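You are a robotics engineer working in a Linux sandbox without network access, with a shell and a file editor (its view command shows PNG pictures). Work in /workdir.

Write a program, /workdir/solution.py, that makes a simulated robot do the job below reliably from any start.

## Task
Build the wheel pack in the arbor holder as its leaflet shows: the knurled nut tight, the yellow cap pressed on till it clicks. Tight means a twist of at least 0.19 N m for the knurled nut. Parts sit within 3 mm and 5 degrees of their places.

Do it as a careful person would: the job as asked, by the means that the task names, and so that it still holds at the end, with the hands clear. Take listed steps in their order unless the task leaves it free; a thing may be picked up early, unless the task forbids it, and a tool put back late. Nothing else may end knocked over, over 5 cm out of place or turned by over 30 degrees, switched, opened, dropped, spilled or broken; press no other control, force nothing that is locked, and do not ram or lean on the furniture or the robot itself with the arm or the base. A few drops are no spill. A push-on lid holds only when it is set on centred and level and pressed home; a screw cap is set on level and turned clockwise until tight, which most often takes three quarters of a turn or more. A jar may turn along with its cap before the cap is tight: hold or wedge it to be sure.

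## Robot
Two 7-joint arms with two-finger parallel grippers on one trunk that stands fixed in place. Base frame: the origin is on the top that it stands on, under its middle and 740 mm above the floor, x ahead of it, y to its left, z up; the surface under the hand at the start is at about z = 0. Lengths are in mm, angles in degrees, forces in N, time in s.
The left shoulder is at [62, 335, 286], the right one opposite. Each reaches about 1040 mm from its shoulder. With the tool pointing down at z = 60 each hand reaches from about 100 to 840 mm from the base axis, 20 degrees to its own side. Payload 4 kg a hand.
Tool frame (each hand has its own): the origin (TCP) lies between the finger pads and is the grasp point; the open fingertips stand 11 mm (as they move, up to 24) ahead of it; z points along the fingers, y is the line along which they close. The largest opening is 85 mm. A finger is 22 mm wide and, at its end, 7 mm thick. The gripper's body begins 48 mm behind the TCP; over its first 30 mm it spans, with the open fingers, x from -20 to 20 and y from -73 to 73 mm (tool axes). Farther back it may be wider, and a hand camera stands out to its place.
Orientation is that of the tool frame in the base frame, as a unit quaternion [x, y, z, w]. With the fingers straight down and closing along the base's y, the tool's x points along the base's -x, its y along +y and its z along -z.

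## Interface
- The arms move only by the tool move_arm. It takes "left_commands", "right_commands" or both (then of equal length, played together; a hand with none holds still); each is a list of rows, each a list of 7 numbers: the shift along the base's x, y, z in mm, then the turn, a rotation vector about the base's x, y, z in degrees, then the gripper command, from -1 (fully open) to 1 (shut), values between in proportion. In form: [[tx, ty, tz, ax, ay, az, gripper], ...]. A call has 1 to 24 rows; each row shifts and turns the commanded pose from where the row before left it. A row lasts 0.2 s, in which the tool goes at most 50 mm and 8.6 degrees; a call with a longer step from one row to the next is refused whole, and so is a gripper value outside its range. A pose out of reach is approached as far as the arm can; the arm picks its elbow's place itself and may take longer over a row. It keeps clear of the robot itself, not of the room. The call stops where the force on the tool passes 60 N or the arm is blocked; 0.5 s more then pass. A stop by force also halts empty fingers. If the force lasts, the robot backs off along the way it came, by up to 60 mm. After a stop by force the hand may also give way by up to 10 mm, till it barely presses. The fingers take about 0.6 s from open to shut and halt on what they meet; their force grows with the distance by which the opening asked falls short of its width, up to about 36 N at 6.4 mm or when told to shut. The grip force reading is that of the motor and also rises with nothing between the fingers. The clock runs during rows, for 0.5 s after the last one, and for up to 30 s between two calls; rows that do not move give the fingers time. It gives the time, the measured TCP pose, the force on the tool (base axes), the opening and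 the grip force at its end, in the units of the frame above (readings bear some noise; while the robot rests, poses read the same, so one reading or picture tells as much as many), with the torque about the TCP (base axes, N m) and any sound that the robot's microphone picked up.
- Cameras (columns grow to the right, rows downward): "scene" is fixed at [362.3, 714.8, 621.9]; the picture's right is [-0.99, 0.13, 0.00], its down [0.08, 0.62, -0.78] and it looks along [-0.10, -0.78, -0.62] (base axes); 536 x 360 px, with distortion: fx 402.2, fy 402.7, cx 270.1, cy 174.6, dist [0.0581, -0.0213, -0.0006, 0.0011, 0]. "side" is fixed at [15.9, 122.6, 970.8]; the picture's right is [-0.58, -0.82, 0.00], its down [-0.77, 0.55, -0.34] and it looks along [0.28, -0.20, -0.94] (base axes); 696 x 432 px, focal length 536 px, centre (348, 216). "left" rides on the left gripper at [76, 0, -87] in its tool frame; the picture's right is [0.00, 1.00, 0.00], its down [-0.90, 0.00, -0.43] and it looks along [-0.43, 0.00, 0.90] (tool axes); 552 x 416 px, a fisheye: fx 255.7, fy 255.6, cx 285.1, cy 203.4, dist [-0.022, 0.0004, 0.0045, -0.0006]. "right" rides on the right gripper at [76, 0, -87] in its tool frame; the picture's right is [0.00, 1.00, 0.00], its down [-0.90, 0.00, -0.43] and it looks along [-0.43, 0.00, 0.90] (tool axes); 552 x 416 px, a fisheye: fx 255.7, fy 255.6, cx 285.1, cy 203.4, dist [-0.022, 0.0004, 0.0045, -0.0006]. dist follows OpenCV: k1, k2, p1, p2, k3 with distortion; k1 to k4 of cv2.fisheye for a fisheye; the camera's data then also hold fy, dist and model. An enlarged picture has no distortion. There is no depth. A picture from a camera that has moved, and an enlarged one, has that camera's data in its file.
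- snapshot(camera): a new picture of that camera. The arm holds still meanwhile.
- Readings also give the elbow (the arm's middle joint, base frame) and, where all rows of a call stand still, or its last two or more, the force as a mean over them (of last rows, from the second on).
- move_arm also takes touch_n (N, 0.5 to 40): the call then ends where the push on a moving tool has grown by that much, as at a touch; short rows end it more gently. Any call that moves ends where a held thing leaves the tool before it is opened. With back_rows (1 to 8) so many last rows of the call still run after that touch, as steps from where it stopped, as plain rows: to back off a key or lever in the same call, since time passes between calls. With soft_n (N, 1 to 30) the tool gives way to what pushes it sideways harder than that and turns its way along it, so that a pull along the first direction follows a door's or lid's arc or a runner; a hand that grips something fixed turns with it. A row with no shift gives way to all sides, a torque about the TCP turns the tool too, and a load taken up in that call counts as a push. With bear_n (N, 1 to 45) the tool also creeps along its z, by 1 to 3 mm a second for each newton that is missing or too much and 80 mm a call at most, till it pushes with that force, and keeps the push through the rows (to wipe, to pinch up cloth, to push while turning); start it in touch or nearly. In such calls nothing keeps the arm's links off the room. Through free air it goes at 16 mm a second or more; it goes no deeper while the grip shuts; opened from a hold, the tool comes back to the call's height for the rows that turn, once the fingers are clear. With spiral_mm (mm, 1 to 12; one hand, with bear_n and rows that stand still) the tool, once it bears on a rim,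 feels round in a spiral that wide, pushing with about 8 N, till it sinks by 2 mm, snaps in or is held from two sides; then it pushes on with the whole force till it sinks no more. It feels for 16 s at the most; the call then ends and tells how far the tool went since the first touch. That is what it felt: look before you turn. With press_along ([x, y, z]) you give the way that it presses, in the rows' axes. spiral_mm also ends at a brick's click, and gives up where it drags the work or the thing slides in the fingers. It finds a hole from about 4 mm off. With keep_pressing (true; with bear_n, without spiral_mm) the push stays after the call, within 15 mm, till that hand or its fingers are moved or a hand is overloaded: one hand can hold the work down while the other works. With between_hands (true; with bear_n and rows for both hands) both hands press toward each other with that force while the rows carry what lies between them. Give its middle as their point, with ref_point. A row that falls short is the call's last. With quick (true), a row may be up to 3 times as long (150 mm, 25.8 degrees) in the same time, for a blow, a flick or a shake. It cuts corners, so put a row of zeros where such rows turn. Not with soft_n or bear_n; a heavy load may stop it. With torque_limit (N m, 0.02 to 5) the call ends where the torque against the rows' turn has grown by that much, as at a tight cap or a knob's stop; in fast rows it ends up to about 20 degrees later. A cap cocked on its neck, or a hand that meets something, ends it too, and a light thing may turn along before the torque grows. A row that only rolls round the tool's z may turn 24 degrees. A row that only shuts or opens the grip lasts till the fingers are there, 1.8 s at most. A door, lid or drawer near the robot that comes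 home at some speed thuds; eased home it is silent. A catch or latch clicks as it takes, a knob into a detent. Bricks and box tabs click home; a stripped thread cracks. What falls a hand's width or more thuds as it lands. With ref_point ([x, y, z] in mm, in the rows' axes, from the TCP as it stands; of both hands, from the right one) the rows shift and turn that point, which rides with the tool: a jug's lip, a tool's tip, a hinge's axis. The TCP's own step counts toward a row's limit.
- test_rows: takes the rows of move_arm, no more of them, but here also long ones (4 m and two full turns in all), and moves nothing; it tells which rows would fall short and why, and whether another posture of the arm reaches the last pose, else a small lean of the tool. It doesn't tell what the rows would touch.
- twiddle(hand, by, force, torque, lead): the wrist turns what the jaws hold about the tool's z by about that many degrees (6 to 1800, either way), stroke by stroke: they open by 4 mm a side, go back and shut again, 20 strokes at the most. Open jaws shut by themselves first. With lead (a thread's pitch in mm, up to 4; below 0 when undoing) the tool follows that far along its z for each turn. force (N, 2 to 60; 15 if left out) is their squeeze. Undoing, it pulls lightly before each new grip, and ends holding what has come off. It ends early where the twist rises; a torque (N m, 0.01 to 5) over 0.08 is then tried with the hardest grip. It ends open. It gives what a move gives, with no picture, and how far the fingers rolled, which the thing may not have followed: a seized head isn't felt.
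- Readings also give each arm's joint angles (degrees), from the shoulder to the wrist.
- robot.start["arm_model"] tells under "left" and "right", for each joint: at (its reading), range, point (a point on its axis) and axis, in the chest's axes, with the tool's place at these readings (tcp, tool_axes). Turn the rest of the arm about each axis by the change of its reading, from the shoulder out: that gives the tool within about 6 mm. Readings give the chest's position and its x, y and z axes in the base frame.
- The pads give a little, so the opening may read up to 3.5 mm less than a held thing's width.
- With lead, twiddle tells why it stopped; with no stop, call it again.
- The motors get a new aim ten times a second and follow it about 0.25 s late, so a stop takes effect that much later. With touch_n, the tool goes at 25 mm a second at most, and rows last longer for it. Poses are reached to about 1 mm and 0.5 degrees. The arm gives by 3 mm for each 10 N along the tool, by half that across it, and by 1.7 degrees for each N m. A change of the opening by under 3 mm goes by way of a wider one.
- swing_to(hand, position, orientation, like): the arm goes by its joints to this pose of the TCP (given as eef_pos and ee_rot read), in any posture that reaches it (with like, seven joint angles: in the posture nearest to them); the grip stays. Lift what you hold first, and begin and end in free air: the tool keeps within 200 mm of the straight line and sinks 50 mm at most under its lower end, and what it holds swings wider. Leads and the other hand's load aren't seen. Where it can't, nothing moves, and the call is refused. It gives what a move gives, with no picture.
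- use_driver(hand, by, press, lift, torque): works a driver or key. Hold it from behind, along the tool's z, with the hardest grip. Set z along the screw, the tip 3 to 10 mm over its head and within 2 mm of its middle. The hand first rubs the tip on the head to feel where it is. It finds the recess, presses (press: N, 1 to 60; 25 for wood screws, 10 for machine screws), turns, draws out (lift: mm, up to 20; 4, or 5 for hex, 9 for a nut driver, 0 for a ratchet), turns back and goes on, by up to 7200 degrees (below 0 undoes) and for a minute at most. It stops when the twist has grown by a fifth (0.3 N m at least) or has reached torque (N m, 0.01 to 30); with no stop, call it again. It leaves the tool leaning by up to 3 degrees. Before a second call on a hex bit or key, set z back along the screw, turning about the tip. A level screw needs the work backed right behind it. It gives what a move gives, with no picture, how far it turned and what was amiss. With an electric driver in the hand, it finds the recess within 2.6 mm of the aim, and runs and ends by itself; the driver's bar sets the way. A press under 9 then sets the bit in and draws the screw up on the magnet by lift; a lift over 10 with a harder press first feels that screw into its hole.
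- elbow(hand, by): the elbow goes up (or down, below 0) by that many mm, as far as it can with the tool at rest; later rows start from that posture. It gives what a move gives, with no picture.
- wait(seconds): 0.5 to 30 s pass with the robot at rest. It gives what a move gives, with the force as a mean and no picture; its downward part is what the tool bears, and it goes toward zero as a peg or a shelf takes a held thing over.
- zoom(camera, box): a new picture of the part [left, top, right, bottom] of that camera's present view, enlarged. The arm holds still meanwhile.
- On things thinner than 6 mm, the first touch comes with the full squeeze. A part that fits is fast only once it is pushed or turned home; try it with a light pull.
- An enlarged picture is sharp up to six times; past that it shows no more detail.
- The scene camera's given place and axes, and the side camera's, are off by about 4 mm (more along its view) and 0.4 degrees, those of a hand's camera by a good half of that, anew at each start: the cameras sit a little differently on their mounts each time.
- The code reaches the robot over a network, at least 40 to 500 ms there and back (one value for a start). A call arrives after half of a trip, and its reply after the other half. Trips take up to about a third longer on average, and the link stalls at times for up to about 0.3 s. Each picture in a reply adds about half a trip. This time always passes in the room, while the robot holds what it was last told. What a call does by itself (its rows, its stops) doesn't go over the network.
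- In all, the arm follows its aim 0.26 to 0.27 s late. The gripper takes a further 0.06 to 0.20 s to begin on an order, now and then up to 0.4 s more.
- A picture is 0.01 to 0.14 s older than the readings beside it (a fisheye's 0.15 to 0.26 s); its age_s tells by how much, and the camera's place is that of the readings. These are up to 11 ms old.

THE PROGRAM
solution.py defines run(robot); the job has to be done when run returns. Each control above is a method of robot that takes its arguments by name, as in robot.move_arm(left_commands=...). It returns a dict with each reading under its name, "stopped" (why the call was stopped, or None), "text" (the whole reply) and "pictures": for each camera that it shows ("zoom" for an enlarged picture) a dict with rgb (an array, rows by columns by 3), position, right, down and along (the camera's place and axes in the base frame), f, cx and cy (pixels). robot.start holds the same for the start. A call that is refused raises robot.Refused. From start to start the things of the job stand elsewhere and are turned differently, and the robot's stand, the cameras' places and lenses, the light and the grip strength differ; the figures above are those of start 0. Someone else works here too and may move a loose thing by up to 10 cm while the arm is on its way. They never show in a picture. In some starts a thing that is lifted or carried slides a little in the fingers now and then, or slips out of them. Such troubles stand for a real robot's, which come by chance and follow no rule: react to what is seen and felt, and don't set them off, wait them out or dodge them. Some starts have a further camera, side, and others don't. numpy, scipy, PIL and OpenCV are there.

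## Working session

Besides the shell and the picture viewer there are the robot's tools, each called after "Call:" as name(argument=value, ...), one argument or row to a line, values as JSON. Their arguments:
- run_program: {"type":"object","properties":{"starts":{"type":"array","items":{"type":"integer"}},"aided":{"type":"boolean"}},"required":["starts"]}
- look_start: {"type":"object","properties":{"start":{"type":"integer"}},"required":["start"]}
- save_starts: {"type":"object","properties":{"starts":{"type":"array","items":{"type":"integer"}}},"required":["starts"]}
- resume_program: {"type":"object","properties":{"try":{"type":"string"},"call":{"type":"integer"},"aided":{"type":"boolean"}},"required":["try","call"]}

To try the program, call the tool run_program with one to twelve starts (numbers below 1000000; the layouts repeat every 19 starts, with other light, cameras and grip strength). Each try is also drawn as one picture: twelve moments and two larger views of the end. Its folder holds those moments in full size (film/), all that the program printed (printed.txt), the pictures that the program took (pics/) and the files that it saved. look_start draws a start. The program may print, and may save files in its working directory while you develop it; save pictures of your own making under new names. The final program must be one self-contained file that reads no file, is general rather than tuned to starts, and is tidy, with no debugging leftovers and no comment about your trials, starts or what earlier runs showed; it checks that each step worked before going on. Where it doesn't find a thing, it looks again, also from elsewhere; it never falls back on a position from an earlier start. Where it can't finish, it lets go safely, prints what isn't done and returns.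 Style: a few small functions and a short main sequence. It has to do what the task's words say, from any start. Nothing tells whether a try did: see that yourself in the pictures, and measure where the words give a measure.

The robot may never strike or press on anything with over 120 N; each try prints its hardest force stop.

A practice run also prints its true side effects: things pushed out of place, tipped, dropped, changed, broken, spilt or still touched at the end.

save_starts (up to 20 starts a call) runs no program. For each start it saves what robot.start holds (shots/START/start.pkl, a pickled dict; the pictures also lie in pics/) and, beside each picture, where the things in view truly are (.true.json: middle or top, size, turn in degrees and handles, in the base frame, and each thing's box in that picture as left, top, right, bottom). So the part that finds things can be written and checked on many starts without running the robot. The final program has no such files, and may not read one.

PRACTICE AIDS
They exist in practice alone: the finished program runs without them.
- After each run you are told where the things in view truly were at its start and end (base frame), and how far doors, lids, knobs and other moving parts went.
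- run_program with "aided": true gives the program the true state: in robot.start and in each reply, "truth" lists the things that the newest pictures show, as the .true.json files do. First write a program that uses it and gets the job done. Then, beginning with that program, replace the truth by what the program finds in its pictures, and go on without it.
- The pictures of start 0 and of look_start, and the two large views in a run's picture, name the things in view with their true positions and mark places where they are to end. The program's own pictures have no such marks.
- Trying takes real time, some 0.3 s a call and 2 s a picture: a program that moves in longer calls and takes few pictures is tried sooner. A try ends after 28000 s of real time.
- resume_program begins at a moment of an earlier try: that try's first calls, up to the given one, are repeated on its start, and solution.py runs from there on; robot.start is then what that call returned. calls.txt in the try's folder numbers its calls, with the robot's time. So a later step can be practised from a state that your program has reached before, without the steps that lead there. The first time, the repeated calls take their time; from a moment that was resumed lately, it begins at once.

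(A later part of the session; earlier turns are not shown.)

View /tmp/m0.png

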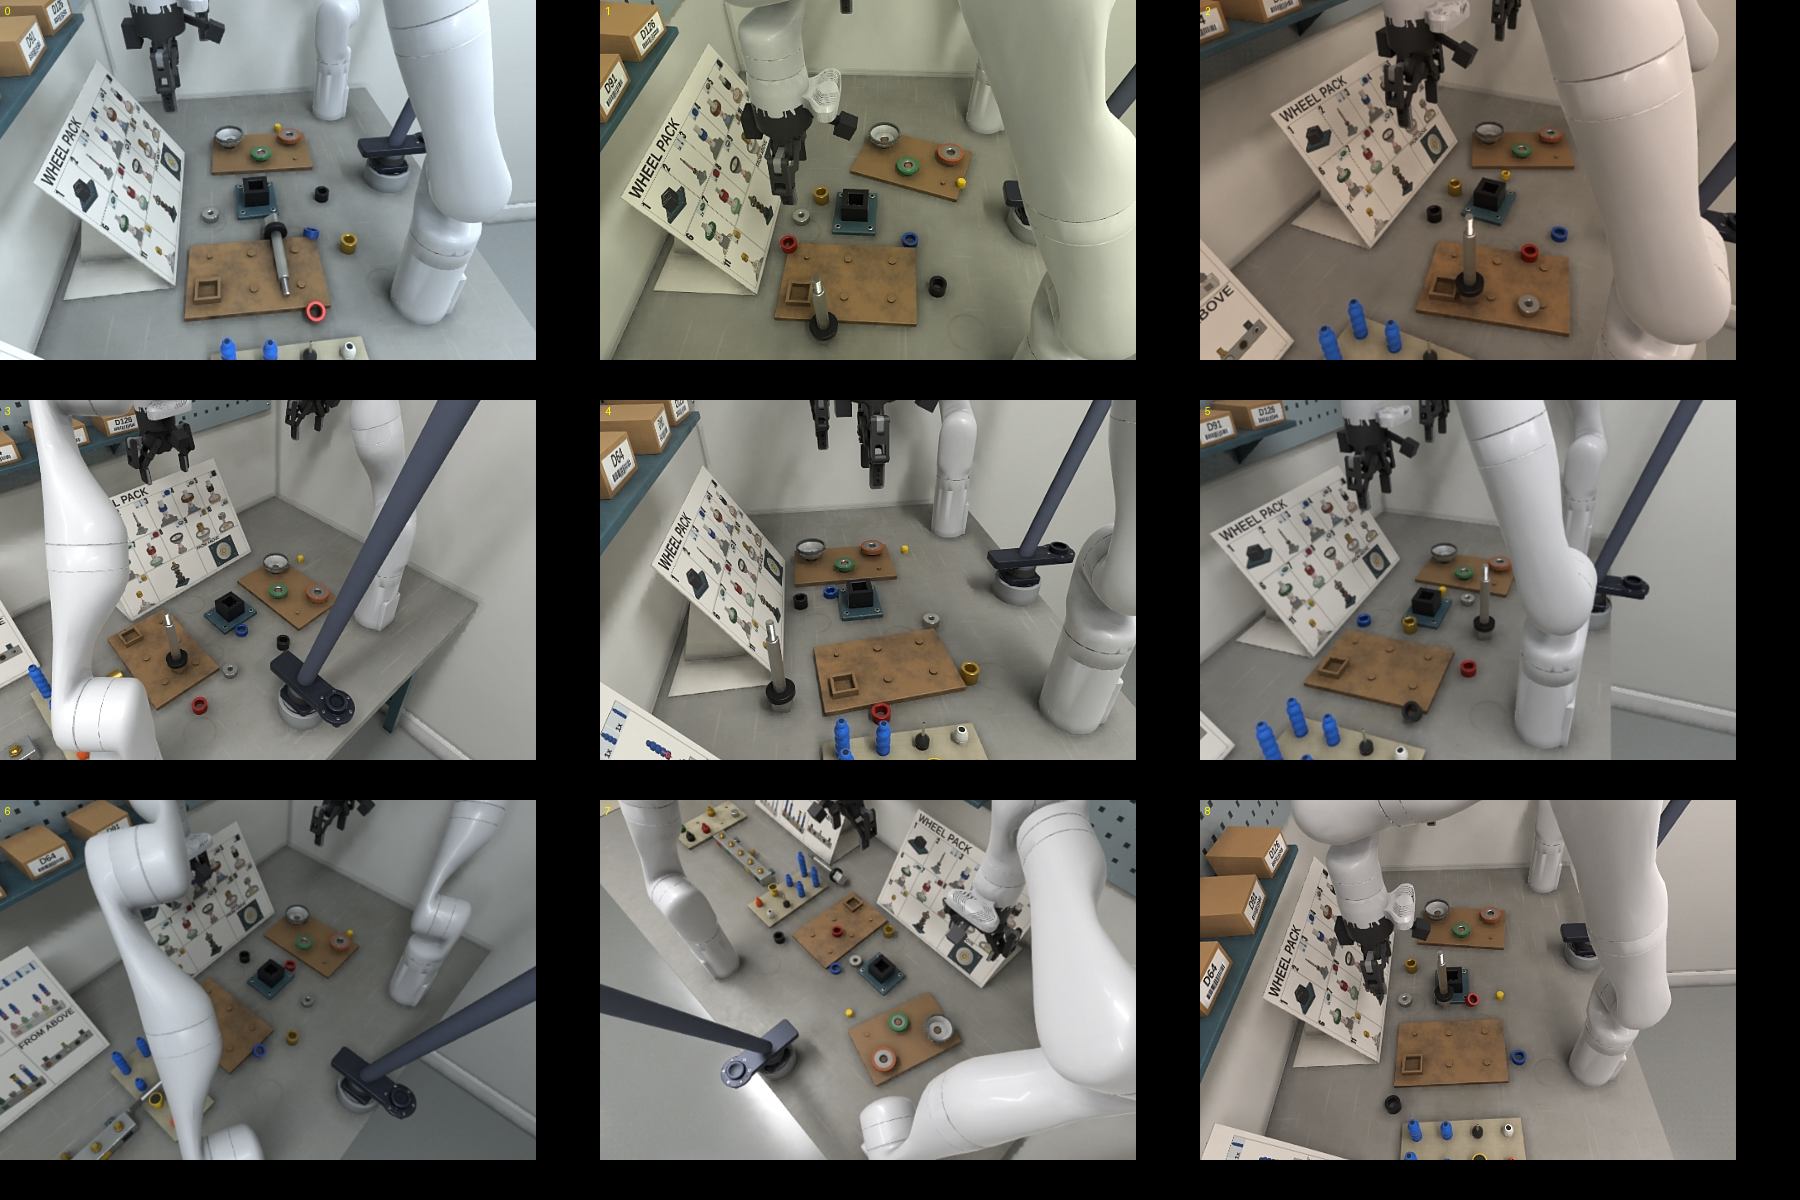

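View /tmp/m9.png

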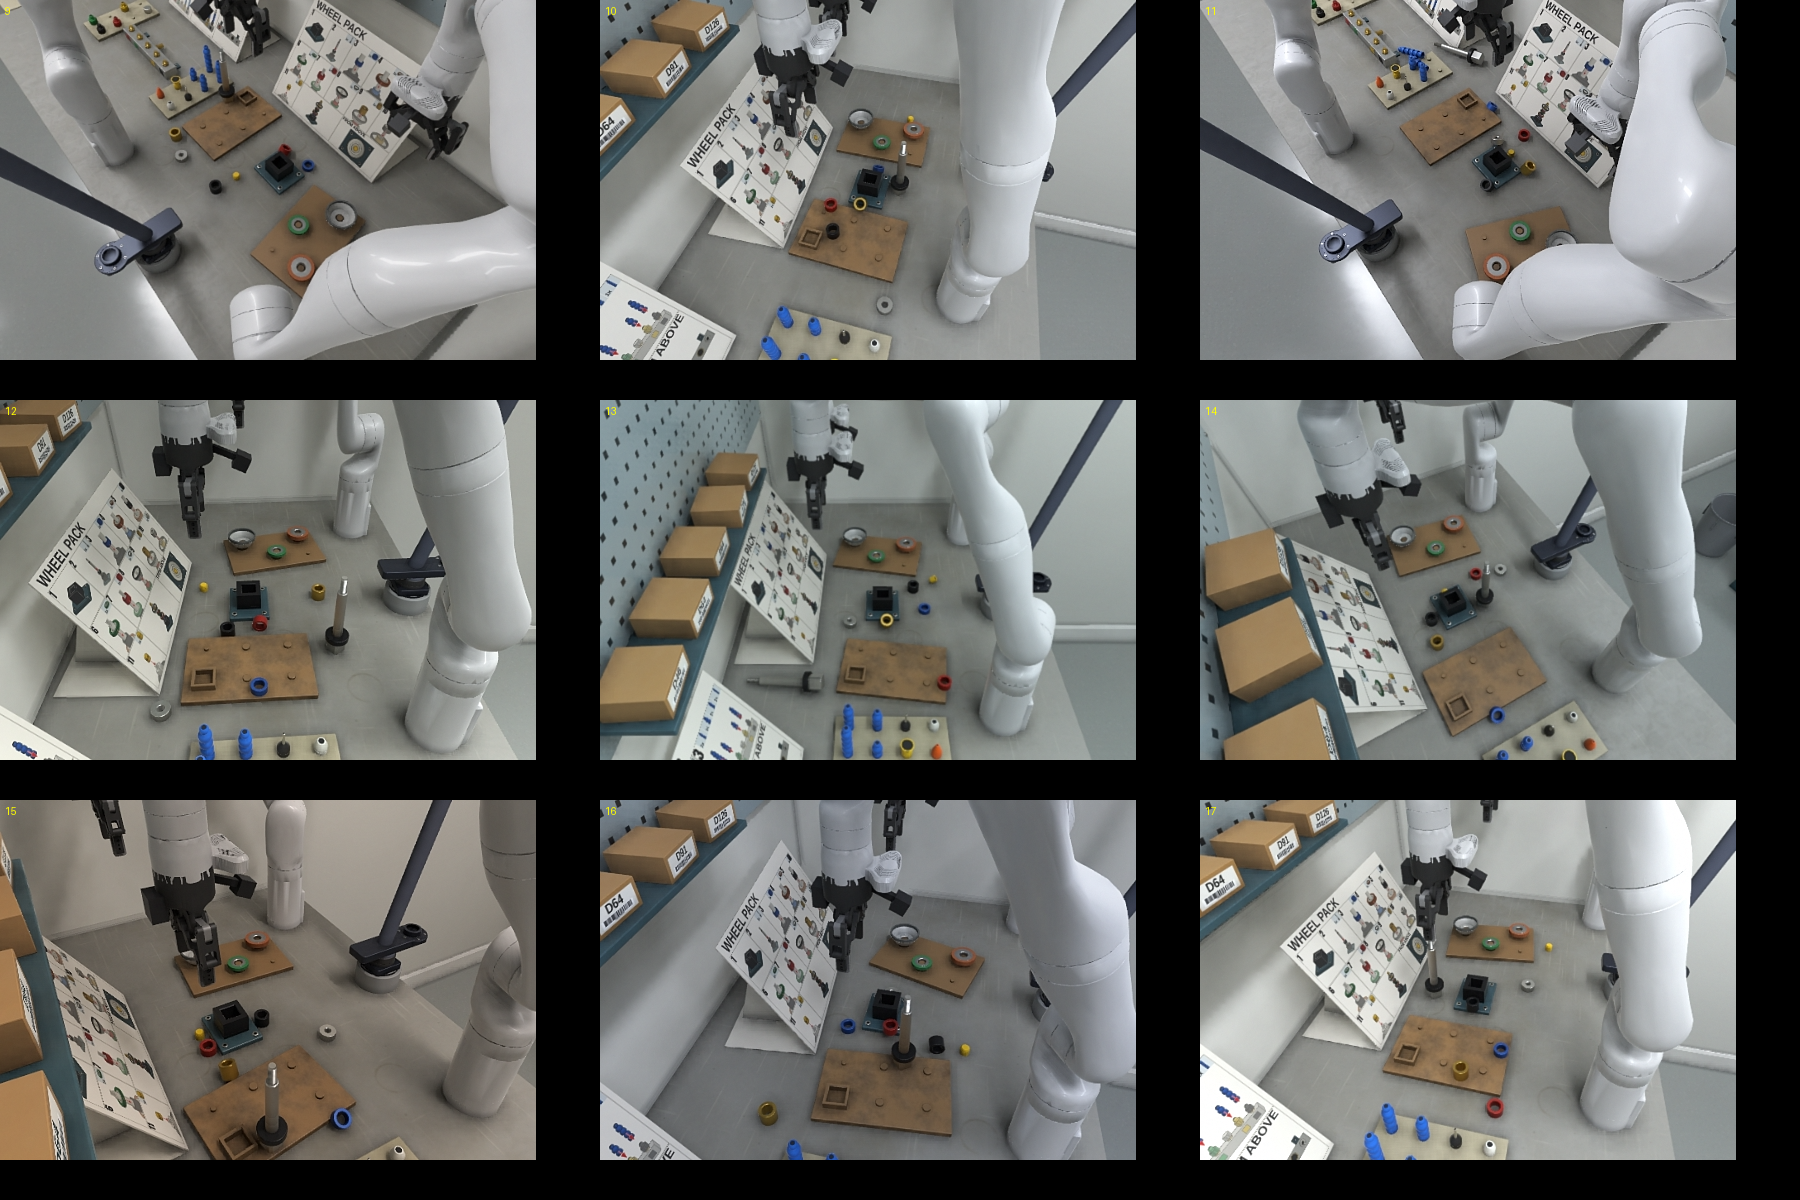

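```bash
cd /workdir; cat > tr.py <<'E'
import json,glob
def truth(i):
    d={}
    for f in sorted(glob.glob(f'/workdir/shots/{i}/pics/*.true.json')):
        for t in json.load(open(f))['things']:
            k=t['name']
            if k in d and d[k]['centre']!=t['centre']: k=k+str(t['centre'])
            d[k]=t
    return d
if __name__=='__main__':
    for i in range(19):
        print('---',i)
        for k,t in sorted(truth(i).items()):
            if 'carton' in k: continue
            print('  %-24s'%k[:24],[int(x) for x in t['centre']],[int(x) for x in t['size']],int(t['yaw']),t['tilt'],[int(x) for x in t['foot_top_z']],{a:b for a,b in t.items() if a not in('name','centre','size','yaw','tilt','foot_top_z','box')} or '')
E
python3 tr.py
```

```text
--- 0
  black spacer             [166, 47, 12] [32, 32, 24] 24 0 [0, 24] 
  blue spacer              [214, 163, 15] [32, 32, 15] -7 33 [-3, 32] 
  brass bush               [148, 200, 14] [32, 32, 28] 144 0 [0, 28] 
  cup grinding wheel       [364, -177, 38] [75, 75, 28] -93 0 [24, 52] 
  knurled nut              [417, 78, 8] [34, 34, 16] -128 0 [0, 16] 
  narrow grinding wheel    [287, -109, 28] [50, 50, 8] -93 0 [24, 32] 
  red spacer               [244, 339, 16] [32, 32, 18] -75 30 [-2, 33] 
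  spacer board             [336, 245, 13] [160, 250, 26] -92 0 [0, 26] 
  thread cap               [225, -254, 9] [19, 19, 18] -115 0 [0, 18] 
  wheel arbor              [287, 215, 23] [48, 48, 184] 0 91 [-12, 58] 
  wheel board              [285, -144, 15] [160, 250, 29] -93 0 [0, 29] 
  wheel pack leaflet       [579, 40, 133] [420, 193, 265] -90 0 [0, 265] 
  wide grinding wheel      [204, -175, 30] [60, 60, 12] -93 0 [24, 36] 
--- 1
  black spacer             [201, 160, 12] [32, 32, 24] -104 0 [0, 24] 
  blue spacer              [250, 56, 8] [32, 32, 15] 150 0 [0, 15] 
  brass bush               [442, -47, 14] [32, 32, 28] 118 0 [0, 28] 
  cup grinding wheel       [312, -222, 38] [75, 75, 28] -108 0 [24, 52] 
  knurled nut              [477, 9, 8] [34, 34, 16] -91 0 [0, 16] 
  long hose                [440, 365, 51] [22, 21, 78] -90 0 [12, 90] 
  medium hose              [380, 365, 42] [22, 21, 60] -90 0 [12, 73] 
  narrow grinding wheel    [255, -135, 28] [50, 50, 8] -108 0 [24, 32] 
  red spacer               [488, 88, 21] [32, 32, 18] -127 0 [12, 30] 
  spacer board             [365, 155, 13] [160, 250, 26] -90 0 [0, 26] 
  thread cap               [139, -95, 21] [19, 19, 18] -133 0 [12, 30] 
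  wheel arbor              [397, 258, 92] [48, 48, 184] 50 0 [0, 184] 
  wheel pack leaflet       [626, -21, 133] [420, 193, 265] -90 0 [0, 265] 
  wide grinding wheel      [158, -177, 30] [60, 60, 12] -108 0 [24, 36] 
--- 2
  black spacer             [458, 72, 12] [32, 32, 24] 2 0 [0, 24] 
  blue spacer              [204, 28, 8] [32, 32, 15] 46 0 [0, 15] 
  brass bush               [454, -24, 14] [32, 32, 28] -48 0 [0, 28] 
  cup grinding wheel       [452, -241, 38] [75, 75, 28] -68 0 [24, 52] 
  knurled nut              [212, 225, 20] [34, 34, 16] 81 0 [12, 28] 
  narrow grinding wheel    [353, -210, 28] [50, 50, 8] -68 0 [24, 32] 
  red spacer               [242, 113, 21] [32, 32, 18] -25 0 [12, 30] 
  spacer board             [279, 190, 13] [160, 250, 26] -78 0 [0, 26] 
  thread cap               [364, -116, 9] [19, 19, 18] 173 180 [0, 18] 
  wheel arbor              [309, 239, 104] [48, 48, 184] -69 0 [12, 196] 
  wheel board              [366, -243, 15] [160, 250, 29] -68 0 [0, 29] 
  wheel pack leaflet       [629, -10, 133] [420, 193, 265] -90 0 [0, 265] 
  wide grinding wheel      [305, -305, 30] [60, 60, 12] -68 0 [24, 36] 
--- 3
  black spacer             [147, -89, 12] [32, 32, 24] 129 0 [0, 24] 
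  blue spacer              [249, -43, 8] [32, 32, 15] -95 0 [0, 15] 
  brass bush               [327, 255, 15] [32, 32, 28] -1 90 [-4, 35] 
  cup grinding wheel       [356, -263, 38] [75, 75, 28] -91 0 [24, 52] 
  knurled nut              [173, 54, 8] [34, 34, 16] -174 0 [0, 16] 
  narrow grinding wheel    [277, -197, 28] [50, 50, 8] -91 0 [24, 32] 
  red spacer               [147, 157, 9] [32, 32, 18] 54 0 [0, 18] 
  spacer board             [324, 141, 13] [160, 250, 26] -93 0 [0, 26] 
  thread cap               [348, -361, 9] [19, 19, 18] 21 0 [0, 18] 
  wheel arbor              [254, 137, 104] [48, 48, 184] -62 0 [12, 196] 
  wheel board              [277, -232, 15] [160, 250, 29] -91 0 [0, 29] 
  wheel pack leaflet       [572, -65, 133] [420, 193, 265] -88 0 [0, 265] 
  wide grinding wheel      [196, -266, 30] [60, 60, 12] -91 0 [24, 36] 
--- 4
  black spacer             [496, -26, 12] [32, 32, 24] -61 0 [0, 24] 
  blue spacer              [427, -56, 8] [32, 32, 15] -167 0 [0, 15] 
  brass bush               [199, 240, 14] [32, 32, 28] 79 0 [0, 28] 
  cup grinding wheel       [463, -209, 38] [75, 75, 28] -90 0 [24, 52] 
  knurled nut              [224, 80, 8] [34, 34, 16] 178 0 [0, 16] 
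  narrow grinding wheel    [384, -144, 28] [50, 50, 8] -90 0 [24, 32] 
  red spacer               [371, 298, 9] [32, 32, 18] -145 0 [0, 18] 
  spacer board             [344, 195, 13] [160, 250, 26] -86 0 [0, 26] 
  thread cap               [212, -224, 9] [19, 19, 18] 112 0 [0, 18] 
  wheel arbor              [531, 249, 92] [48, 48, 184] 78 0 [0, 184] 
  wheel board              [384, -179, 15] [160, 250, 29] -90 0 [0, 29] 
  wheel pack leaflet       [629, -10, 133] [420, 193, 265] -90 0 [0, 265] 
  wide grinding wheel      [303, -213, 30] [60, 60, 12] -90 0 [24, 36] 
--- 5
  black spacer             [278, 381, 18] [32, 32, 24] -170 30 [-1, 38] 
  blue spacer              [491, 167, 8] [32, 32, 15] -102 0 [0, 15] 
  brass bush               [379, 161, 14] [32, 32, 28] -146 0 [0, 28] 
  cup grinding wheel       [401, -134, 38] [75, 75, 28] -91 0 [24, 52] 
  knurled nut              [285, 23, 8] [34, 34, 16] -88 0 [0, 16] 
  narrow grinding wheel    [322, -68, 28] [50, 50, 8] -91 0 [24, 32] 
  red spacer               [216, 247, 9] [32, 32, 18] 125 0 [0, 18] 
  spacer board             [382, 289, 13] [160, 250, 26] -89 0 [0, 26] 
  thread cap               [357, 5, 9] [19, 19, 18] 152 0 [0, 18] 
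  wheel arbor              [214, 133, 92] [48, 48, 184] -63 0 [0, 184] 
  wheel board              [321, -103, 15] [160, 250, 29] -91 0 [0, 29] 
  wheel pack leaflet       [629, 90, 133] [420, 193, 265] -90 0 [0, 265] 
  wide grinding wheel      [241, -137, 30] [60, 60, 12] -91 0 [24, 36] 
--- 6
  black spacer             [473, -115, 12] [32, 32, 24] -9 0 [0, 24] 
  blue spacer              [238, 79, 14] [32, 32, 15] 134 27 [-3, 31] 
  brass bush               [199, -3, 14] [32, 32, 28] 140 0 [0, 28] 
  cup grinding wheel       [450, -330, 38] [75, 75, 28] -90 0 [24, 52] 
  knurled nut              [241, -119, 8] [34, 34, 16] -63 0 [0, 16] 
  narrow grinding wheel    [370, -265, 28] [50, 50, 8] -90 0 [24, 32] 
  red spacer               [353, -181, 9] [32, 32, 18] -126 0 [0, 18] 
  spacer board             [376, 86, 13] [160, 250, 26] -91 0 [0, 26] 
  thread cap               [296, -401, 9] [19, 19, 18] 124 0 [0, 18] 
  wheel arbor              [352, 288, 23] [48, 48, 184] 0 91 [-12, 58] 
  wheel board              [370, -300, 15] [160, 250, 29] -90 0 [0, 29] 
  wheel pack leaflet       [629, -110, 133] [420, 193, 265] -90 0 [0, 265] 
  wide grinding wheel      [290, -335, 30] [60, 60, 12] -90 0 [24, 36] 
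--- 7
  black spacer             [228, 285, 12] [32, 32, 24] 166 0 [0, 24] 
  blue spacer              [281, 91, 8] [32, 32, 15] 14 0 [0, 15] 
  brass bush               [479, 74, 14] [32, 32, 28] -7 0 [0, 28] 
  cup grinding wheel       [344, -236, 38] [75, 75, 28] -107 0 [24, 52] 
  knurled nut              [338, 70, 8] [34, 34, 16] 177 0 [0, 16] 
  long hose                [440, 365, 51] [22, 21, 78] -90 0 [12, 90] 
  narrow grinding wheel    [286, -151, 28] [50, 50, 8] -107 0 [24, 32] 
  red spacer               [364, 177, 21] [32, 32, 18] 102 0 [12, 30] 
  spacer board             [386, 189, 13] [160, 250, 26] -91 0 [0, 26] 
  thread cap               [216, -38, 9] [19, 19, 18] 95 0 [0, 18] 
  wheel arbor              [510, 401, 17] [48, 48, 184] -178 97 [-27, 61] 
  wheel board              [276, -184, 15] [160, 250, 29] -107 0 [0, 29] 
  wide grinding wheel      [189, -194, 30] [60, 60, 12] -107 0 [24, 36] 
--- 8
  black spacer             [492, 400, 12] [32, 32, 24] 138 0 [0, 24] 
  blue spacer              [216, 303, 8] [32, 32, 15] -83 0 [0, 15] 
  brass bush               [474, 22, 14] [32, 32, 28] 52 0 [0, 28] 
  cup grinding wheel       [404, -173, 38] [75, 75, 28] -98 0 [24, 52] 
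  knurled nut              [485, 131, 8] [34, 34, 16] -109 0 [0, 16] 
  long hose                [440, 465, 51] [22, 21, 78] -90 0 [12, 90] 
  narrow grinding wheel    [334, -98, 28] [50, 50, 8] -98 0 [24, 32] 
  red spacer               [316, 144, 16] [32, 32, 18] -178 31 [-3, 35] 
  spacer board             [370, 280, 13] [160, 250, 26] -90 0 [0, 26] 
  thread cap               [243, 128, 9] [19, 19, 18] -14 0 [0, 18] 
  wheel arbor              [384, 142, 104] [48, 48, 184] -126 0 [12, 196] 
  wheel pack leaflet       [629, 90, 133] [420, 193, 265] -90 0 [0, 265] 
  wide grinding wheel      [245, -157, 30] [60, 60, 12] -98 0 [24, 36] 
--- 9
  black spacer             [204, 56, 12] [32, 32, 24] -56 0 [0, 24] 
  blue spacer              [438, -46, 8] [32, 32, 15] 125 0 [0, 15] 
  brass bush               [215, 269, 14] [32, 32, 28] -33 0 [0, 28] 
  cup grinding wheel       [384, -217, 38] [75, 75, 28] -80 0 [24, 52] 
  knurled nut              [189, 199, 8] [34, 34, 16] 170 0 [0, 16] 
  narrow grinding wheel    [294, -167, 28] [50, 50, 8] -80 0 [24, 32] 
  red spacer               [420, 30, 16] [32, 32, 18] 54 34 [-4, 36] 
  spacer board             [373, 214, 13] [160, 250, 26] -88 0 [0, 26] 
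  thread cap               [267, 50, 9] [19, 19, 18] -35 0 [0, 18] 
  wheel arbor              [411, 288, 104] [48, 48, 184] -101 0 [12, 196] 
  wheel board              [300, -201, 15] [160, 250, 29] -80 0 [0, 29] 
  wheel pack leaflet       [630, 18, 133] [420, 193, 265] -91 0 [0, 265] 
  wide grinding wheel      [227, -250, 30] [60, 60, 12] -80 0 [24, 36] 
--- 10
  black spacer             [366, 247, 24] [32, 32, 24] 176 0 [12, 36] 
  blue spacer              [308, 25, 15] [32, 32, 15] 171 32 [-2, 31] 
  brass bush               [322, 153, 23] [32, 32, 28] -111 39 [0, 47] 
  cup grinding wheel       [400, -130, 38] [75, 75, 28] -90 0 [24, 52] 
  knurled nut              [208, 382, 8] [34, 34, 16] -2 0 [0, 16] 
  narrow grinding wheel    [320, -65, 28] [50, 50, 8] -90 0 [24, 32] 
  red spacer               [395, 175, 21] [32, 32, 18] -2 0 [12, 30] 
  spacer board             [325, 244, 13] [160, 250, 26] -92 0 [0, 26] 
  thread cap               [260, -201, 9] [19, 19, 18] -27 0 [0, 18] 
  wheel arbor              [240, 72, 92] [48, 48, 184] -43 0 [0, 184] 
  wheel board              [320, -100, 15] [160, 250, 29] -90 0 [0, 29] 
  wheel pack leaflet       [572, 103, 133] [420, 193, 265] -88 0 [0, 265] 
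  wide grinding wheel      [240, -135, 30] [60, 60, 12] -90 0 [24, 36] 
--- 11
  black spacer             [304, -46, 18] [32, 32, 24] -159 26 [-2, 38] 
  blue spacer              [479, 154, 16] [32, 32, 15] -76 44 [-3, 36] 
  brass bush               [423, -70, 20] [32, 32, 28] -44 27 [-2, 41] 
  cup grinding wheel       [336, -285, 38] [75, 75, 28] -112 0 [24, 52] 
  knurled nut              [416, 53, 15] [34, 34, 16] -33 30 [-2, 32] 
  narrow grinding wheel    [286, -195, 28] [50, 50, 8] -112 0 [24, 32] 
  red spacer               [490, 22, 9] [32, 32, 18] -133 0 [0, 18] 
  spacer board             [348, 180, 13] [160, 250, 26] -90 0 [0, 26] 
  thread cap               [422, -3, 9] [19, 19, 18] 16 0 [0, 18] 
  wheel arbor              [531, 399, 17] [48, 48, 184] -156 97 [-24, 59] 
  wheel board              [273, -228, 15] [160, 250, 29] -112 0 [0, 29] 
  wheel pack leaflet       [628, -9, 133] [420, 193, 265] -89 0 [0, 265] 
  wide grinding wheel      [186, -230, 30] [60, 60, 12] -112 0 [24, 36] 
--- 12
  black spacer             [413, 83, 12] [32, 32, 24] 170 0 [0, 24] 
  blue spacer              [353, 241, 20] [32, 32, 15] -179 0 [12, 27] 
  brass bush               [200, -30, 14] [32, 32, 28] -97 0 [0, 28] 
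  cup grinding wheel       [377, -241, 38] [75, 75, 28] -79 0 [24, 52] 
  knurled nut              [527, 272, 8] [34, 34, 16] -99 0 [0, 16] 
  narrow grinding wheel    [286, -192, 28] [50, 50, 8] -79 0 [24, 32] 
  red spacer               [343, 69, 15] [32, 32, 18] -7 90 [-4, 35] 
  spacer board             [370, 180, 13] [160, 250, 26] -90 0 [0, 26] 
  thread cap               [473, -74, 9] [19, 19, 18] 34 0 [0, 18] 
  wheel arbor              [190, 137, 92] [48, 48, 184] -145 0 [0, 184] 
  wheel board              [293, -226, 15] [160, 250, 29] -79 0 [0, 29] 
  wheel pack leaflet       [619, 19, 133] [420, 193, 265] -93 0 [0, 265] 
  wide grinding wheel      [220, -275, 30] [60, 60, 12] -79 0 [24, 36] 
--- 13
  black spacer             [228, -78, 12] [32, 32, 24] 48 0 [0, 24] 
  blue spacer              [202, 5, 8] [32, 32, 15] -170 0 [0, 15] 
  brass bush               [305, 63, 19] [32, 32, 28] -103 26 [-2, 40] 
  cup grinding wheel       [399, -276, 38] [75, 75, 28] -100 0 [24, 52] 
  knurled nut              [401, 55, 8] [34, 34, 16] 12 0 [0, 16] 
  narrow grinding wheel    [332, -198, 28] [50, 50, 8] -100 0 [24, 32] 
  red spacer               [176, 256, 21] [32, 32, 18] -63 0 [12, 30] 
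  thread cap               [169, -111, 11] [19, 19, 18] 93 129 [-3, 25] 
  wheel arbor              [544, 250, 17] [48, 48, 184] 94 97 [-27, 61] 
  wheel board              [325, -232, 15] [160, 250, 29] -100 0 [0, 29] 
  wheel pack leaflet       [581, -21, 133] [420, 193, 265] -90 0 [0, 265] 
  wide grinding wheel      [240, -252, 30] [60, 60, 12] -100 0 [24, 36] 
--- 14
  black spacer             [383, 1, 12] [32, 32, 24] -152 0 [0, 24] 
  blue spacer              [351, 285, 15] [32, 32, 15] 18 35 [-3, 33] 
  brass bush               [397, 69, 14] [32, 32, 28] 49 0 [0, 28] 
  cup grinding wheel       [349, -272, 38] [75, 75, 28] -97 0 [24, 52] 
  knurled nut              [142, -53, 8] [34, 34, 16] 24 0 [0, 16] 
  narrow grinding wheel    [277, -198, 28] [50, 50, 8] -97 0 [24, 32] 
  red spacer               [211, -73, 9] [32, 32, 18] 117 0 [0, 18] 
  spacer board             [334, 196, 13] [160, 250, 26] -89 0 [0, 26] 
  thread cap               [319, -51, 21] [19, 19, 18] -30 0 [12, 30] 
  wheel arbor              [233, 16, 92] [48, 48, 184] 42 0 [0, 184] 
  wheel board              [273, -232, 15] [160, 250, 29] -97 0 [0, 29] 
  wheel pack leaflet       [579, -10, 133] [420, 193, 265] -90 0 [0, 265] 
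  wide grinding wheel      [189, -258, 30] [60, 60, 12] -97 0 [24, 36] 
--- 15
  black spacer             [300, -1, 12] [32, 32, 24] 56 0 [0, 24] 
  blue spacer              [295, 271, 14] [32, 32, 15] -34 30 [-4, 32] 
  brass bush               [417, 95, 19] [32, 32, 28] -13 24 [-2, 40] 
  cup grinding wheel       [347, -246, 38] [75, 75, 28] -93 0 [24, 52] 
  knurled nut              [201, 95, 8] [34, 34, 16] -150 0 [0, 16] 
  long hose                [440, 365, 51] [22, 21, 78] -90 0 [12, 90] 
  narrow grinding wheel    [271, -177, 28] [50, 50, 8] -93 0 [24, 32] 
  red spacer               [428, 20, 9] [32, 32, 18] 88 0 [0, 18] 
  spacer board             [383, 190, 13] [160, 250, 26] -83 0 [0, 26] 
  thread cap               [429, -22, 9] [19, 19, 18] 23 0 [0, 18] 
  wheel arbor              [415, 254, 104] [48, 48, 184] 102 0 [12, 196] 
  wheel pack leaflet       [629, -10, 133] [420, 193, 265] -90 0 [0, 265] 
  wide grinding wheel      [187, -243, 30] [60, 60, 12] -93 0 [24, 36] 
--- 16
  black spacer             [246, 163, 15] [32, 32, 24] 11 90 [-7, 38] 
  blue spacer              [439, 147, 8] [32, 32, 15] -1 0 [0, 15] 
  brass bush               [524, 385, 14] [32, 32, 28] -7 0 [0, 28] 
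  cup grinding wheel       [368, -163, 38] [75, 75, 28] -107 0 [24, 52] 
  knurled nut              [363, 41, 20] [34, 34, 16] 87 0 [12, 28] 
  long hose                [440, 465, 51] [22, 21, 78] -90 0 [12, 90] 
  narrow grinding wheel    [310, -77, 28] [50, 50, 8] -107 0 [24, 32] 
  red spacer               [347, 142, 21] [32, 32, 18] 87 0 [12, 30] 
  spacer board             [332, 285, 13] [160, 250, 26] -84 0 [0, 26] 
  thread cap               [189, 158, 9] [19, 19, 18] 30 0 [0, 18] 
  wheel arbor              [307, 222, 104] [48, 48, 184] 128 0 [12, 196] 
  wheel board              [300, -111, 15] [160, 250, 29] -107 0 [0, 29] 
  wheel pack leaflet       [603, 33, 133] [420, 193, 265] -84 0 [0, 265] 
  wide grinding wheel      [213, -121, 30] [60, 60, 12] -107 0 [24, 36] 
--- 17
  black spacer             [362, 139, 24] [32, 32, 24] -33 0 [12, 36] 
  blue spacer              [274, 255, 20] [32, 32, 15] -80 0 [12, 27] 
  brass bush               [345, 328, 26] [32, 32, 28] 179 0 [12, 40] 
  cup grinding wheel       [451, -164, 38] [75, 75, 28] -84 0 [24, 52] 
  knurled nut              [240, 26, 8] [34, 34, 16] -101 0 [0, 16] 
  long hose                [440, 465, 51] [22, 21, 78] -90 0 [12, 90] 
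  narrow grinding wheel    [364, -108, 28] [50, 50, 8] -84 0 [24, 32] 
  red spacer               [264, 383, 9] [32, 32, 18] 4 0 [0, 18] 
  spacer board             [382, 273, 13] [160, 250, 26] -91 0 [0, 26] 
  thread cap               [199, -151, 9] [19, 19, 18] -157 0 [0, 18] 
  wheel arbor              [469, 102, 92] [48, 48, 184] 128 0 [0, 184] 
  wheel board              [368, -143, 15] [160, 250, 29] -84 0 [0, 29] 
  wheel pack leaflet       [629, 90, 133] [420, 193, 265] -90 0 [0, 265] 
  wide grinding wheel      [292, -187, 30] [60, 60, 12] -84 0 [24, 36] 
--- 18
  black spacer             [507, 131, 19] [32, 32, 24] 14 33 [-2, 39] 
  blue spacer              [214, 0, 8] [32, 32, 15] -120 0 [0, 15] 
  brass bush               [203, 75, 14] [32, 32, 28] 28 0 [0, 28] 
  cup grinding wheel       [462, -239, 38] [75, 75, 28] -88 0 [24, 52] 
  knurled nut              [329, -72, 17] [34, 34, 16] 139 39 [-5, 38] 
  narrow grinding wheel    [380, -177, 28] [50, 50, 8] -88 0 [24, 32] 
  red spacer               [260, 302, 9] [32, 32, 18] -23 0 [0, 18] 
  spacer board             [370, 180, 13] [160, 250, 26] -90 0 [0, 26] 
  thread cap               [201, -273, 9] [19, 19, 18] -170 0 [0, 18] 
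  wheel arbor              [532, 261, 92] [48, 48, 184] 178 0 [0, 184] 
  wheel board              [381, -212, 15] [160, 250, 29] -88 0 [0, 29] 
  wheel pack leaflet       [629, -10, 133] [420, 193, 265] -90 0 [0, 265] 
  wide grinding wheel      [303, -250, 30] [60, 60, 12] -88 0 [24, 36] 
```

```bash
cd /workdir; cat > solution.py <<'E'
import numpy as np
from scipy.spatial.transform import Rotation as Rot
from PIL import Image
def run(robot):
    s=robot.start
    p=np.array(s['left_eef_pos']); R=Rot.from_quat(s['left_ee_rot'])
    # look at leaflet
    tgt=np.array([400,40,260.]); Rt=Rot.from_rotvec([0,-np.radians(35),0])*Rot.from_quat([0,1,0,0])
    n=8
    d=(tgt-p)/n; a=np.degrees((Rt*R.inv()).as_rotvec())/n
    r=robot.move_arm(left_commands=[[*d,*a,-1]]*n)
    print(r['text']); print(r.keys(), r['pictures'].keys())
    r=robot.snapshot(camera='left')
    print(r['text'])
    for box in ([100,60,290,200],[280,60,470,200],[100,170,290,310],[280,170,470,310]):
        r=robot.zoom(camera='left',box=box)
        print(r['text'],{k:(v if k!='rgb' else v.shape) for k,v in r['pictures']['zoom'].items()})
    r=robot.zoom(camera='side',box=[70,0,340,230])
    r=robot.zoom(camera='side',box=[230,200,340,290])
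    print(r['text'],{k:(v if k!='rgb' else v.shape) for k,v in r['pictures']['zoom'].items()})
E
```

```text
(no output)
```

Call:
run_program(
  starts=[0],
  aided=true,
)

```text
start 0: the program ran to its end; ended at 3 s after 8 calls; force stops 0; side effects: none; picture: runs/002_start0/film.png
truly, at the start (base frame, mm): wheel arbor middle [287.0, 215.0, 23.0], turned 0.0 degrees; blue spacer middle [214.0, 163.0, 15.0], turned -7.0 degrees; wide grinding wheel middle [204.0, -175.0, 30.0], turned -93.0 degrees; black spacer middle [166.0, 47.0, 12.0], turned 24.0 degrees; narrow grinding wheel middle [287.0, -109.0, 28.0], turned -93.0 degrees; red spacer middle [244.0, 339.0, 16.0], turned -75.0 degrees; cup grinding wheel middle [364.0, -177.0, 38.0], turned -93.0 degrees; brass bush middle [148.0, 200.0, 14.0], turned 144.0 degrees; knurled nut middle [417.0, 78.0, 8.0], turned -128.0 degrees; thread cap middle [225.0, -254.0, 9.0], turned -115.0 degrees; wheel carton middle [628.0, 85.0, 440.0], turned -94.0 degrees; wheel pack leaflet middle [579.0, 40.0, 133.0], turned -90.0 degrees; wheel carton middle [624.0, 218.0, 440.0], turned -86.0 degrees; wheel board middle [285.0, -144.0, 15.0], turned -93.0 degrees; wheel carton middle [632.0, 350.0, 440.0], turned -90.0 degrees; spacer board middle [336.0, 245.0, 13.0], turned -92.0 degrees
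truly, at the end (base frame, mm): wheel arbor middle [287.0, 215.0, 23.0], turned 0.0 degrees; blue spacer middle [214.0, 163.0, 15.0], turned -7.0 degrees; wide grinding wheel middle [204.0, -175.0, 30.0], turned -93.0 degrees; black spacer middle [166.0, 47.0, 12.0], turned 24.0 degrees; narrow grinding wheel middle [287.0, -109.0, 28.0], turned -93.0 degrees; red spacer middle [244.0, 339.0, 16.0], turned -75.0 degrees; cup grinding wheel middle [364.0, -177.0, 38.0], turned -93.0 degrees; brass bush middle [148.0, 200.0, 14.0], turned 144.0 degrees; knurled nut middle [417.0, 78.0, 8.0], turned -128.0 degrees; thread cap middle [225.0, -254.0, 9.0], turned -115.0 degrees; wheel pack leaflet middle [579.0, 40.0, 133.0], turned -90.0 degrees; wheel carton middle [628.0, 85.0, 440.0], turned -94.0 degrees; wheel board middle [285.0, -144.0, 15.0], turned -93.0 degrees; spacer board middle [336.0, 245.0, 13.0], turned -92.0 degrees; wheel carton middle [624.0, 218.0, 440.0], turned -86.0 degrees; wheel carton middle [632.0, 350.0, 440.0], turned -90.0 degrees
14.9, 48.9, 47.4, 85.7]
left_elbow: [118.4, 275.6, 696.0]
right_eef_pos: [400.0, -226.8, 303.6]
right_ee_rot: [0.0, 1.0, 0.0, 0.0]
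right_force: [0.2, -0.2, -0.2]
right_ft_torque: [0.01, -0.01, -0.01]
right_grip_width: 85.1
right_gripper_force: 0.1
right_joint angles: [-38.1, 20.8, -73.8, 97.8, 20.5, 77.0, 140.7]
right_elbow: [166.8, -426.8, 680.6]
left joints allow a turn about the tool's z of: [90.0, -270.0]
chest position: [0.1, 0.0, 285.8]
chest axes: [[1.0, 0.0, 0.0], [0.0, 1.0, 0.0], [0.0, 0.0, 1.0]]
dict_keys(['stopped', 'text', 't', 'left_eef_pos', 'left_ee_rot', 'left_force', 'left_ft_torque', 'left_grip_width', 'left_gripper_force', 'left_joint angles', 'left_elbow', 'right_eef_pos', 'right_ee_rot', 'right_force', 'right_ft_torque', 'right_grip_width', 'right_gripper_force', 'right_joint angles', 'right_elbow', "left joints allow a turn about the tool's z of", 'chest position', 'chest axes', 'truth', 'pictures']) dict_keys([])
taken
1.99 times; it has an f, cx and cy of its own {'position': array([288.4,  39.6, 287.6]), 'right': array([1.e-04, 1.e+00, 7.e-04]), 'down': array([ 4.964e-01, -6.000e-04,  8.681e-01]), 'along': array([ 8.681e-01,  2.000e-04, -4.964e-01]), 'f': 509.4, 'cx': 540.7, 'cy': 488.9, 'age_s': 0.191, 'rgb': (552, 552, 3)}
1.99 times; it has an f, cx and cy of its own {'position': array([288.5,  39.7, 287.6]), 'right': array([1.e-04, 1.e+00, 6.e-04]), 'down': array([ 4.965e-01, -6.000e-04,  8.680e-01]), 'along': array([ 8.680e-01,  1.000e-04, -4.965e-01]), 'f': 510.1, 'cx': 11.2, 'cy': 489.1, 'age_s': 0.181, 'rgb': (552, 552, 3)}
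2.16 times; it has an f, cx and cy of its own {'position': array([288.5,  39.7, 287.7]), 'right': array([1.e-04, 1.e+00, 5.e-04]), 'down': array([ 4.966e-01, -5.000e-04,  8.680e-01]), 'along': array([ 8.680e-01,  1.000e-04, -4.966e-01]), 'f': 551.2, 'cx': 540.6, 'cy': 165.1, 'age_s': 0.171, 'rgb': (552, 552, 3)}
2.16 times; it has an f, cx and cy of its own {'position': array([288.6,  39.6, 287.7]), 'right': array([1.e-04, 1.e+00, 4.e-04]), 'down': array([ 4.966e-01, -4.000e-04,  8.679e-01]), 'along': array([ 0.8679,  0.    , -0.4966]), 'f': 551.5, 'cx': 11.6, 'cy': 165.2, 'age_s': 0.171, 'rgb': (552, 552, 3)}
4.80 times; it has an f, cx and cy of its own {'position': array([ 15.9, 122.6, 970.8]), 'right': array([-0.5793, -0.8151,  0.    ]), 'down': array([-0.767 ,  0.5451, -0.3386]), 'along': array([ 0.276 , -0.1961, -0.9409]), 'f': 2572.3, 'cx': 650.4, 'cy': 76.8, 'age_s': 0.125, 'rgb': (432, 696, 3)}
```

```bash
cd /workdir; ls -R runs | head -60; cat runs/002_start0/calls.txt; head -c 1800 runs/002_start0/printed.txt
```

```text
runs:
002_start0

runs/002_start0:
calls.txt
film
film.png
pics
printed.txt
solution.py

runs/002_start0/film:
00_0s.png
01_0s.png
02_0s.png
03_0s.png
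04_0s.png
05_0s.png
06_3s.png
07_3s.png
08_3s.png
09_3s.png
10_3s.png
11_3s.png

runs/002_start0/pics:
000_left.json
000_left.png
000_right.json
000_right.png
000_scene.json
000_scene.png
000_side.json
000_side.png
002_left.json
002_left.png
003_zoom.json
003_zoom.png
004_zoom.json
004_zoom.png
005_zoom.json
005_zoom.png
006_zoom.json
006_zoom.png
007_zoom.json
007_zoom.png
008_zoom.json
008_zoom.png
1 2.2 s move_arm
2 2.2 s snapshot
3 2.3 s zoom
4 2.4 s zoom
5 2.5 s zoom
6 2.6 s zoom
7 2.7 s zoom
8 2.8 s zoom
t: 2.2
left_eef_pos: [399.7, 40.5, 260.1]
left_ee_rot: [0.0, 0.954, 0.0, 0.299]
left_force: [0.5, 0.4, 0.0]
left_ft_torque: [0.01, -0.01, -0.02]
left_grip_width: 85.3
left_gripper_force: 0.1
left_joint angles: [46.2, 11.6, -16.8, 114.9, 48.9, 47.4, 85.7]
left_elbow: [118.4, 275.6, 696.0]
right_eef_pos: [400.0, -226.8, 303.6]
right_ee_rot: [0.0, 1.0, 0.0, 0.0]
right_force: [0.2, -0.2, -0.2]
right_ft_torque: [0.01, -0.01, -0.01]
right_grip_width: 85.1
right_gripper_force: 0.1
right_joint angles: [-38.1, 20.8, -73.8, 97.8, 20.5, 77.0, 140.7]
right_elbow: [166.8, -426.8, 680.6]
left joints allow a turn about the tool's z of: [90.0, -270.0]
chest position: [0.1, 0.0, 285.8]
chest axes: [[1.0, 0.0, 0.0], [0.0, 1.0, 0.0], [0.0, 0.0, 1.0]]
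dict_keys(['stopped', 'text', 't', 'left_eef_pos', 'left_ee_rot', 'left_force', 'left_ft_torque', 'left_grip_width', 'left_gripper_force', 'left_joint angles', 'left_elbow', 'right_eef_pos', 'right_ee_rot', 'right_force', 'right_ft_torque', 'right_grip_width', 'right_gripper_force', 'right_joint angles', 'right_elbow', "left joints allow a turn about the tool's z of", 'chest position', 'chest axes', 'truth', 'pictures']) dict_keys([])
taken
1.99 times; it has an f, cx and cy of its own {'position': array([288.4,  39.6, 287.6]), 'right': array([1.e-04, 1.e+00, 7.e-04]), 'down': array([ 4.964e-01, -6.000e-04,  8.681e-01]), 'along': array([ 8.681e-01,  2.000e-04, -4.964e-01]), 'f': 509.4, 'cx': 540.7, 'cy': 488.9, 'age_s': 0.191, 'rgb': (552, 552, 3)}
1.99 times; it has an f, cx and cy of its own {'position': array([288.5,  39.7, 287.6]), 'right': array([1.e-04, 1.e+00, 6.e-04]), 'down': array([ 4.965e-01, -6.000e-04,  8.680e-01]), 'along': array([ 8.680e-01,  1.000e-04, -4.965e-01]), 'f': 510.1, 'cx': 11.2, 'cy': 489.1, 'age_s': 0.181, 'rgb': (
```

View /workdir/runs/002_start0/film.png

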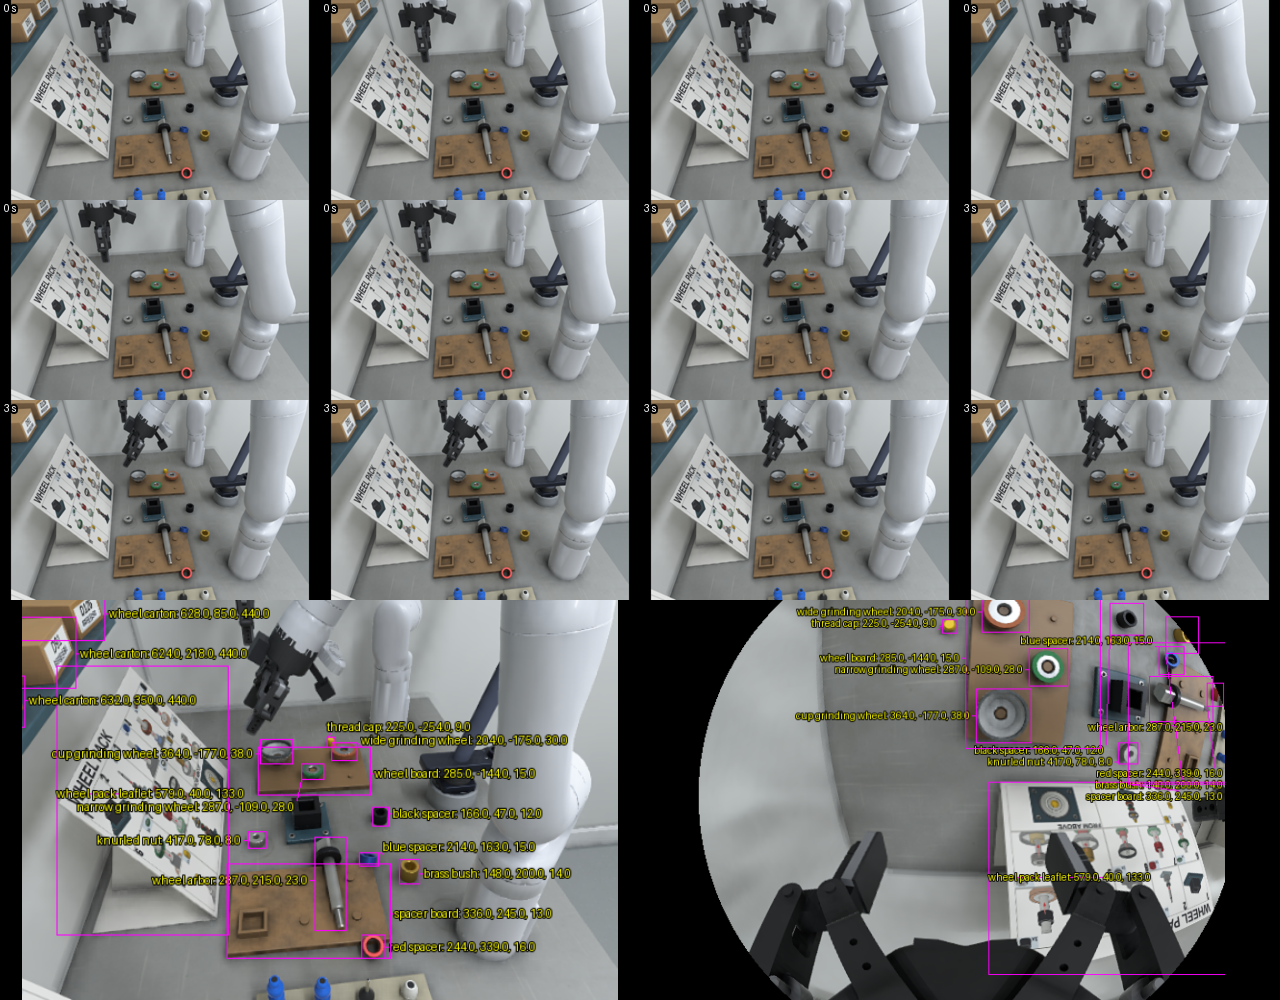

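```bash
cd /workdir; python3 -c "
from PIL import Image
d='runs/002_start0/pics/'
W=Image.new('RGB',(1104+700,1104))
for j,n in enumerate([3,4,5,6]): W.paste(Image.open(d+f'00{n}_zoom.png'),((j%2)*552,(j//2)*552))
W=W.crop((0,0,1104,1104)).rotate(180)
X=Image.new('RGB',(1804,1104)); X.paste(W,(0,0)); X.paste(Image.open(d+'007_zoom.png'),(1104,0)); X.paste(Image.open(d+'008_zoom.png'),(1104,500))
X.save('/tmp/a.png')"
```

```text
(no output)
```

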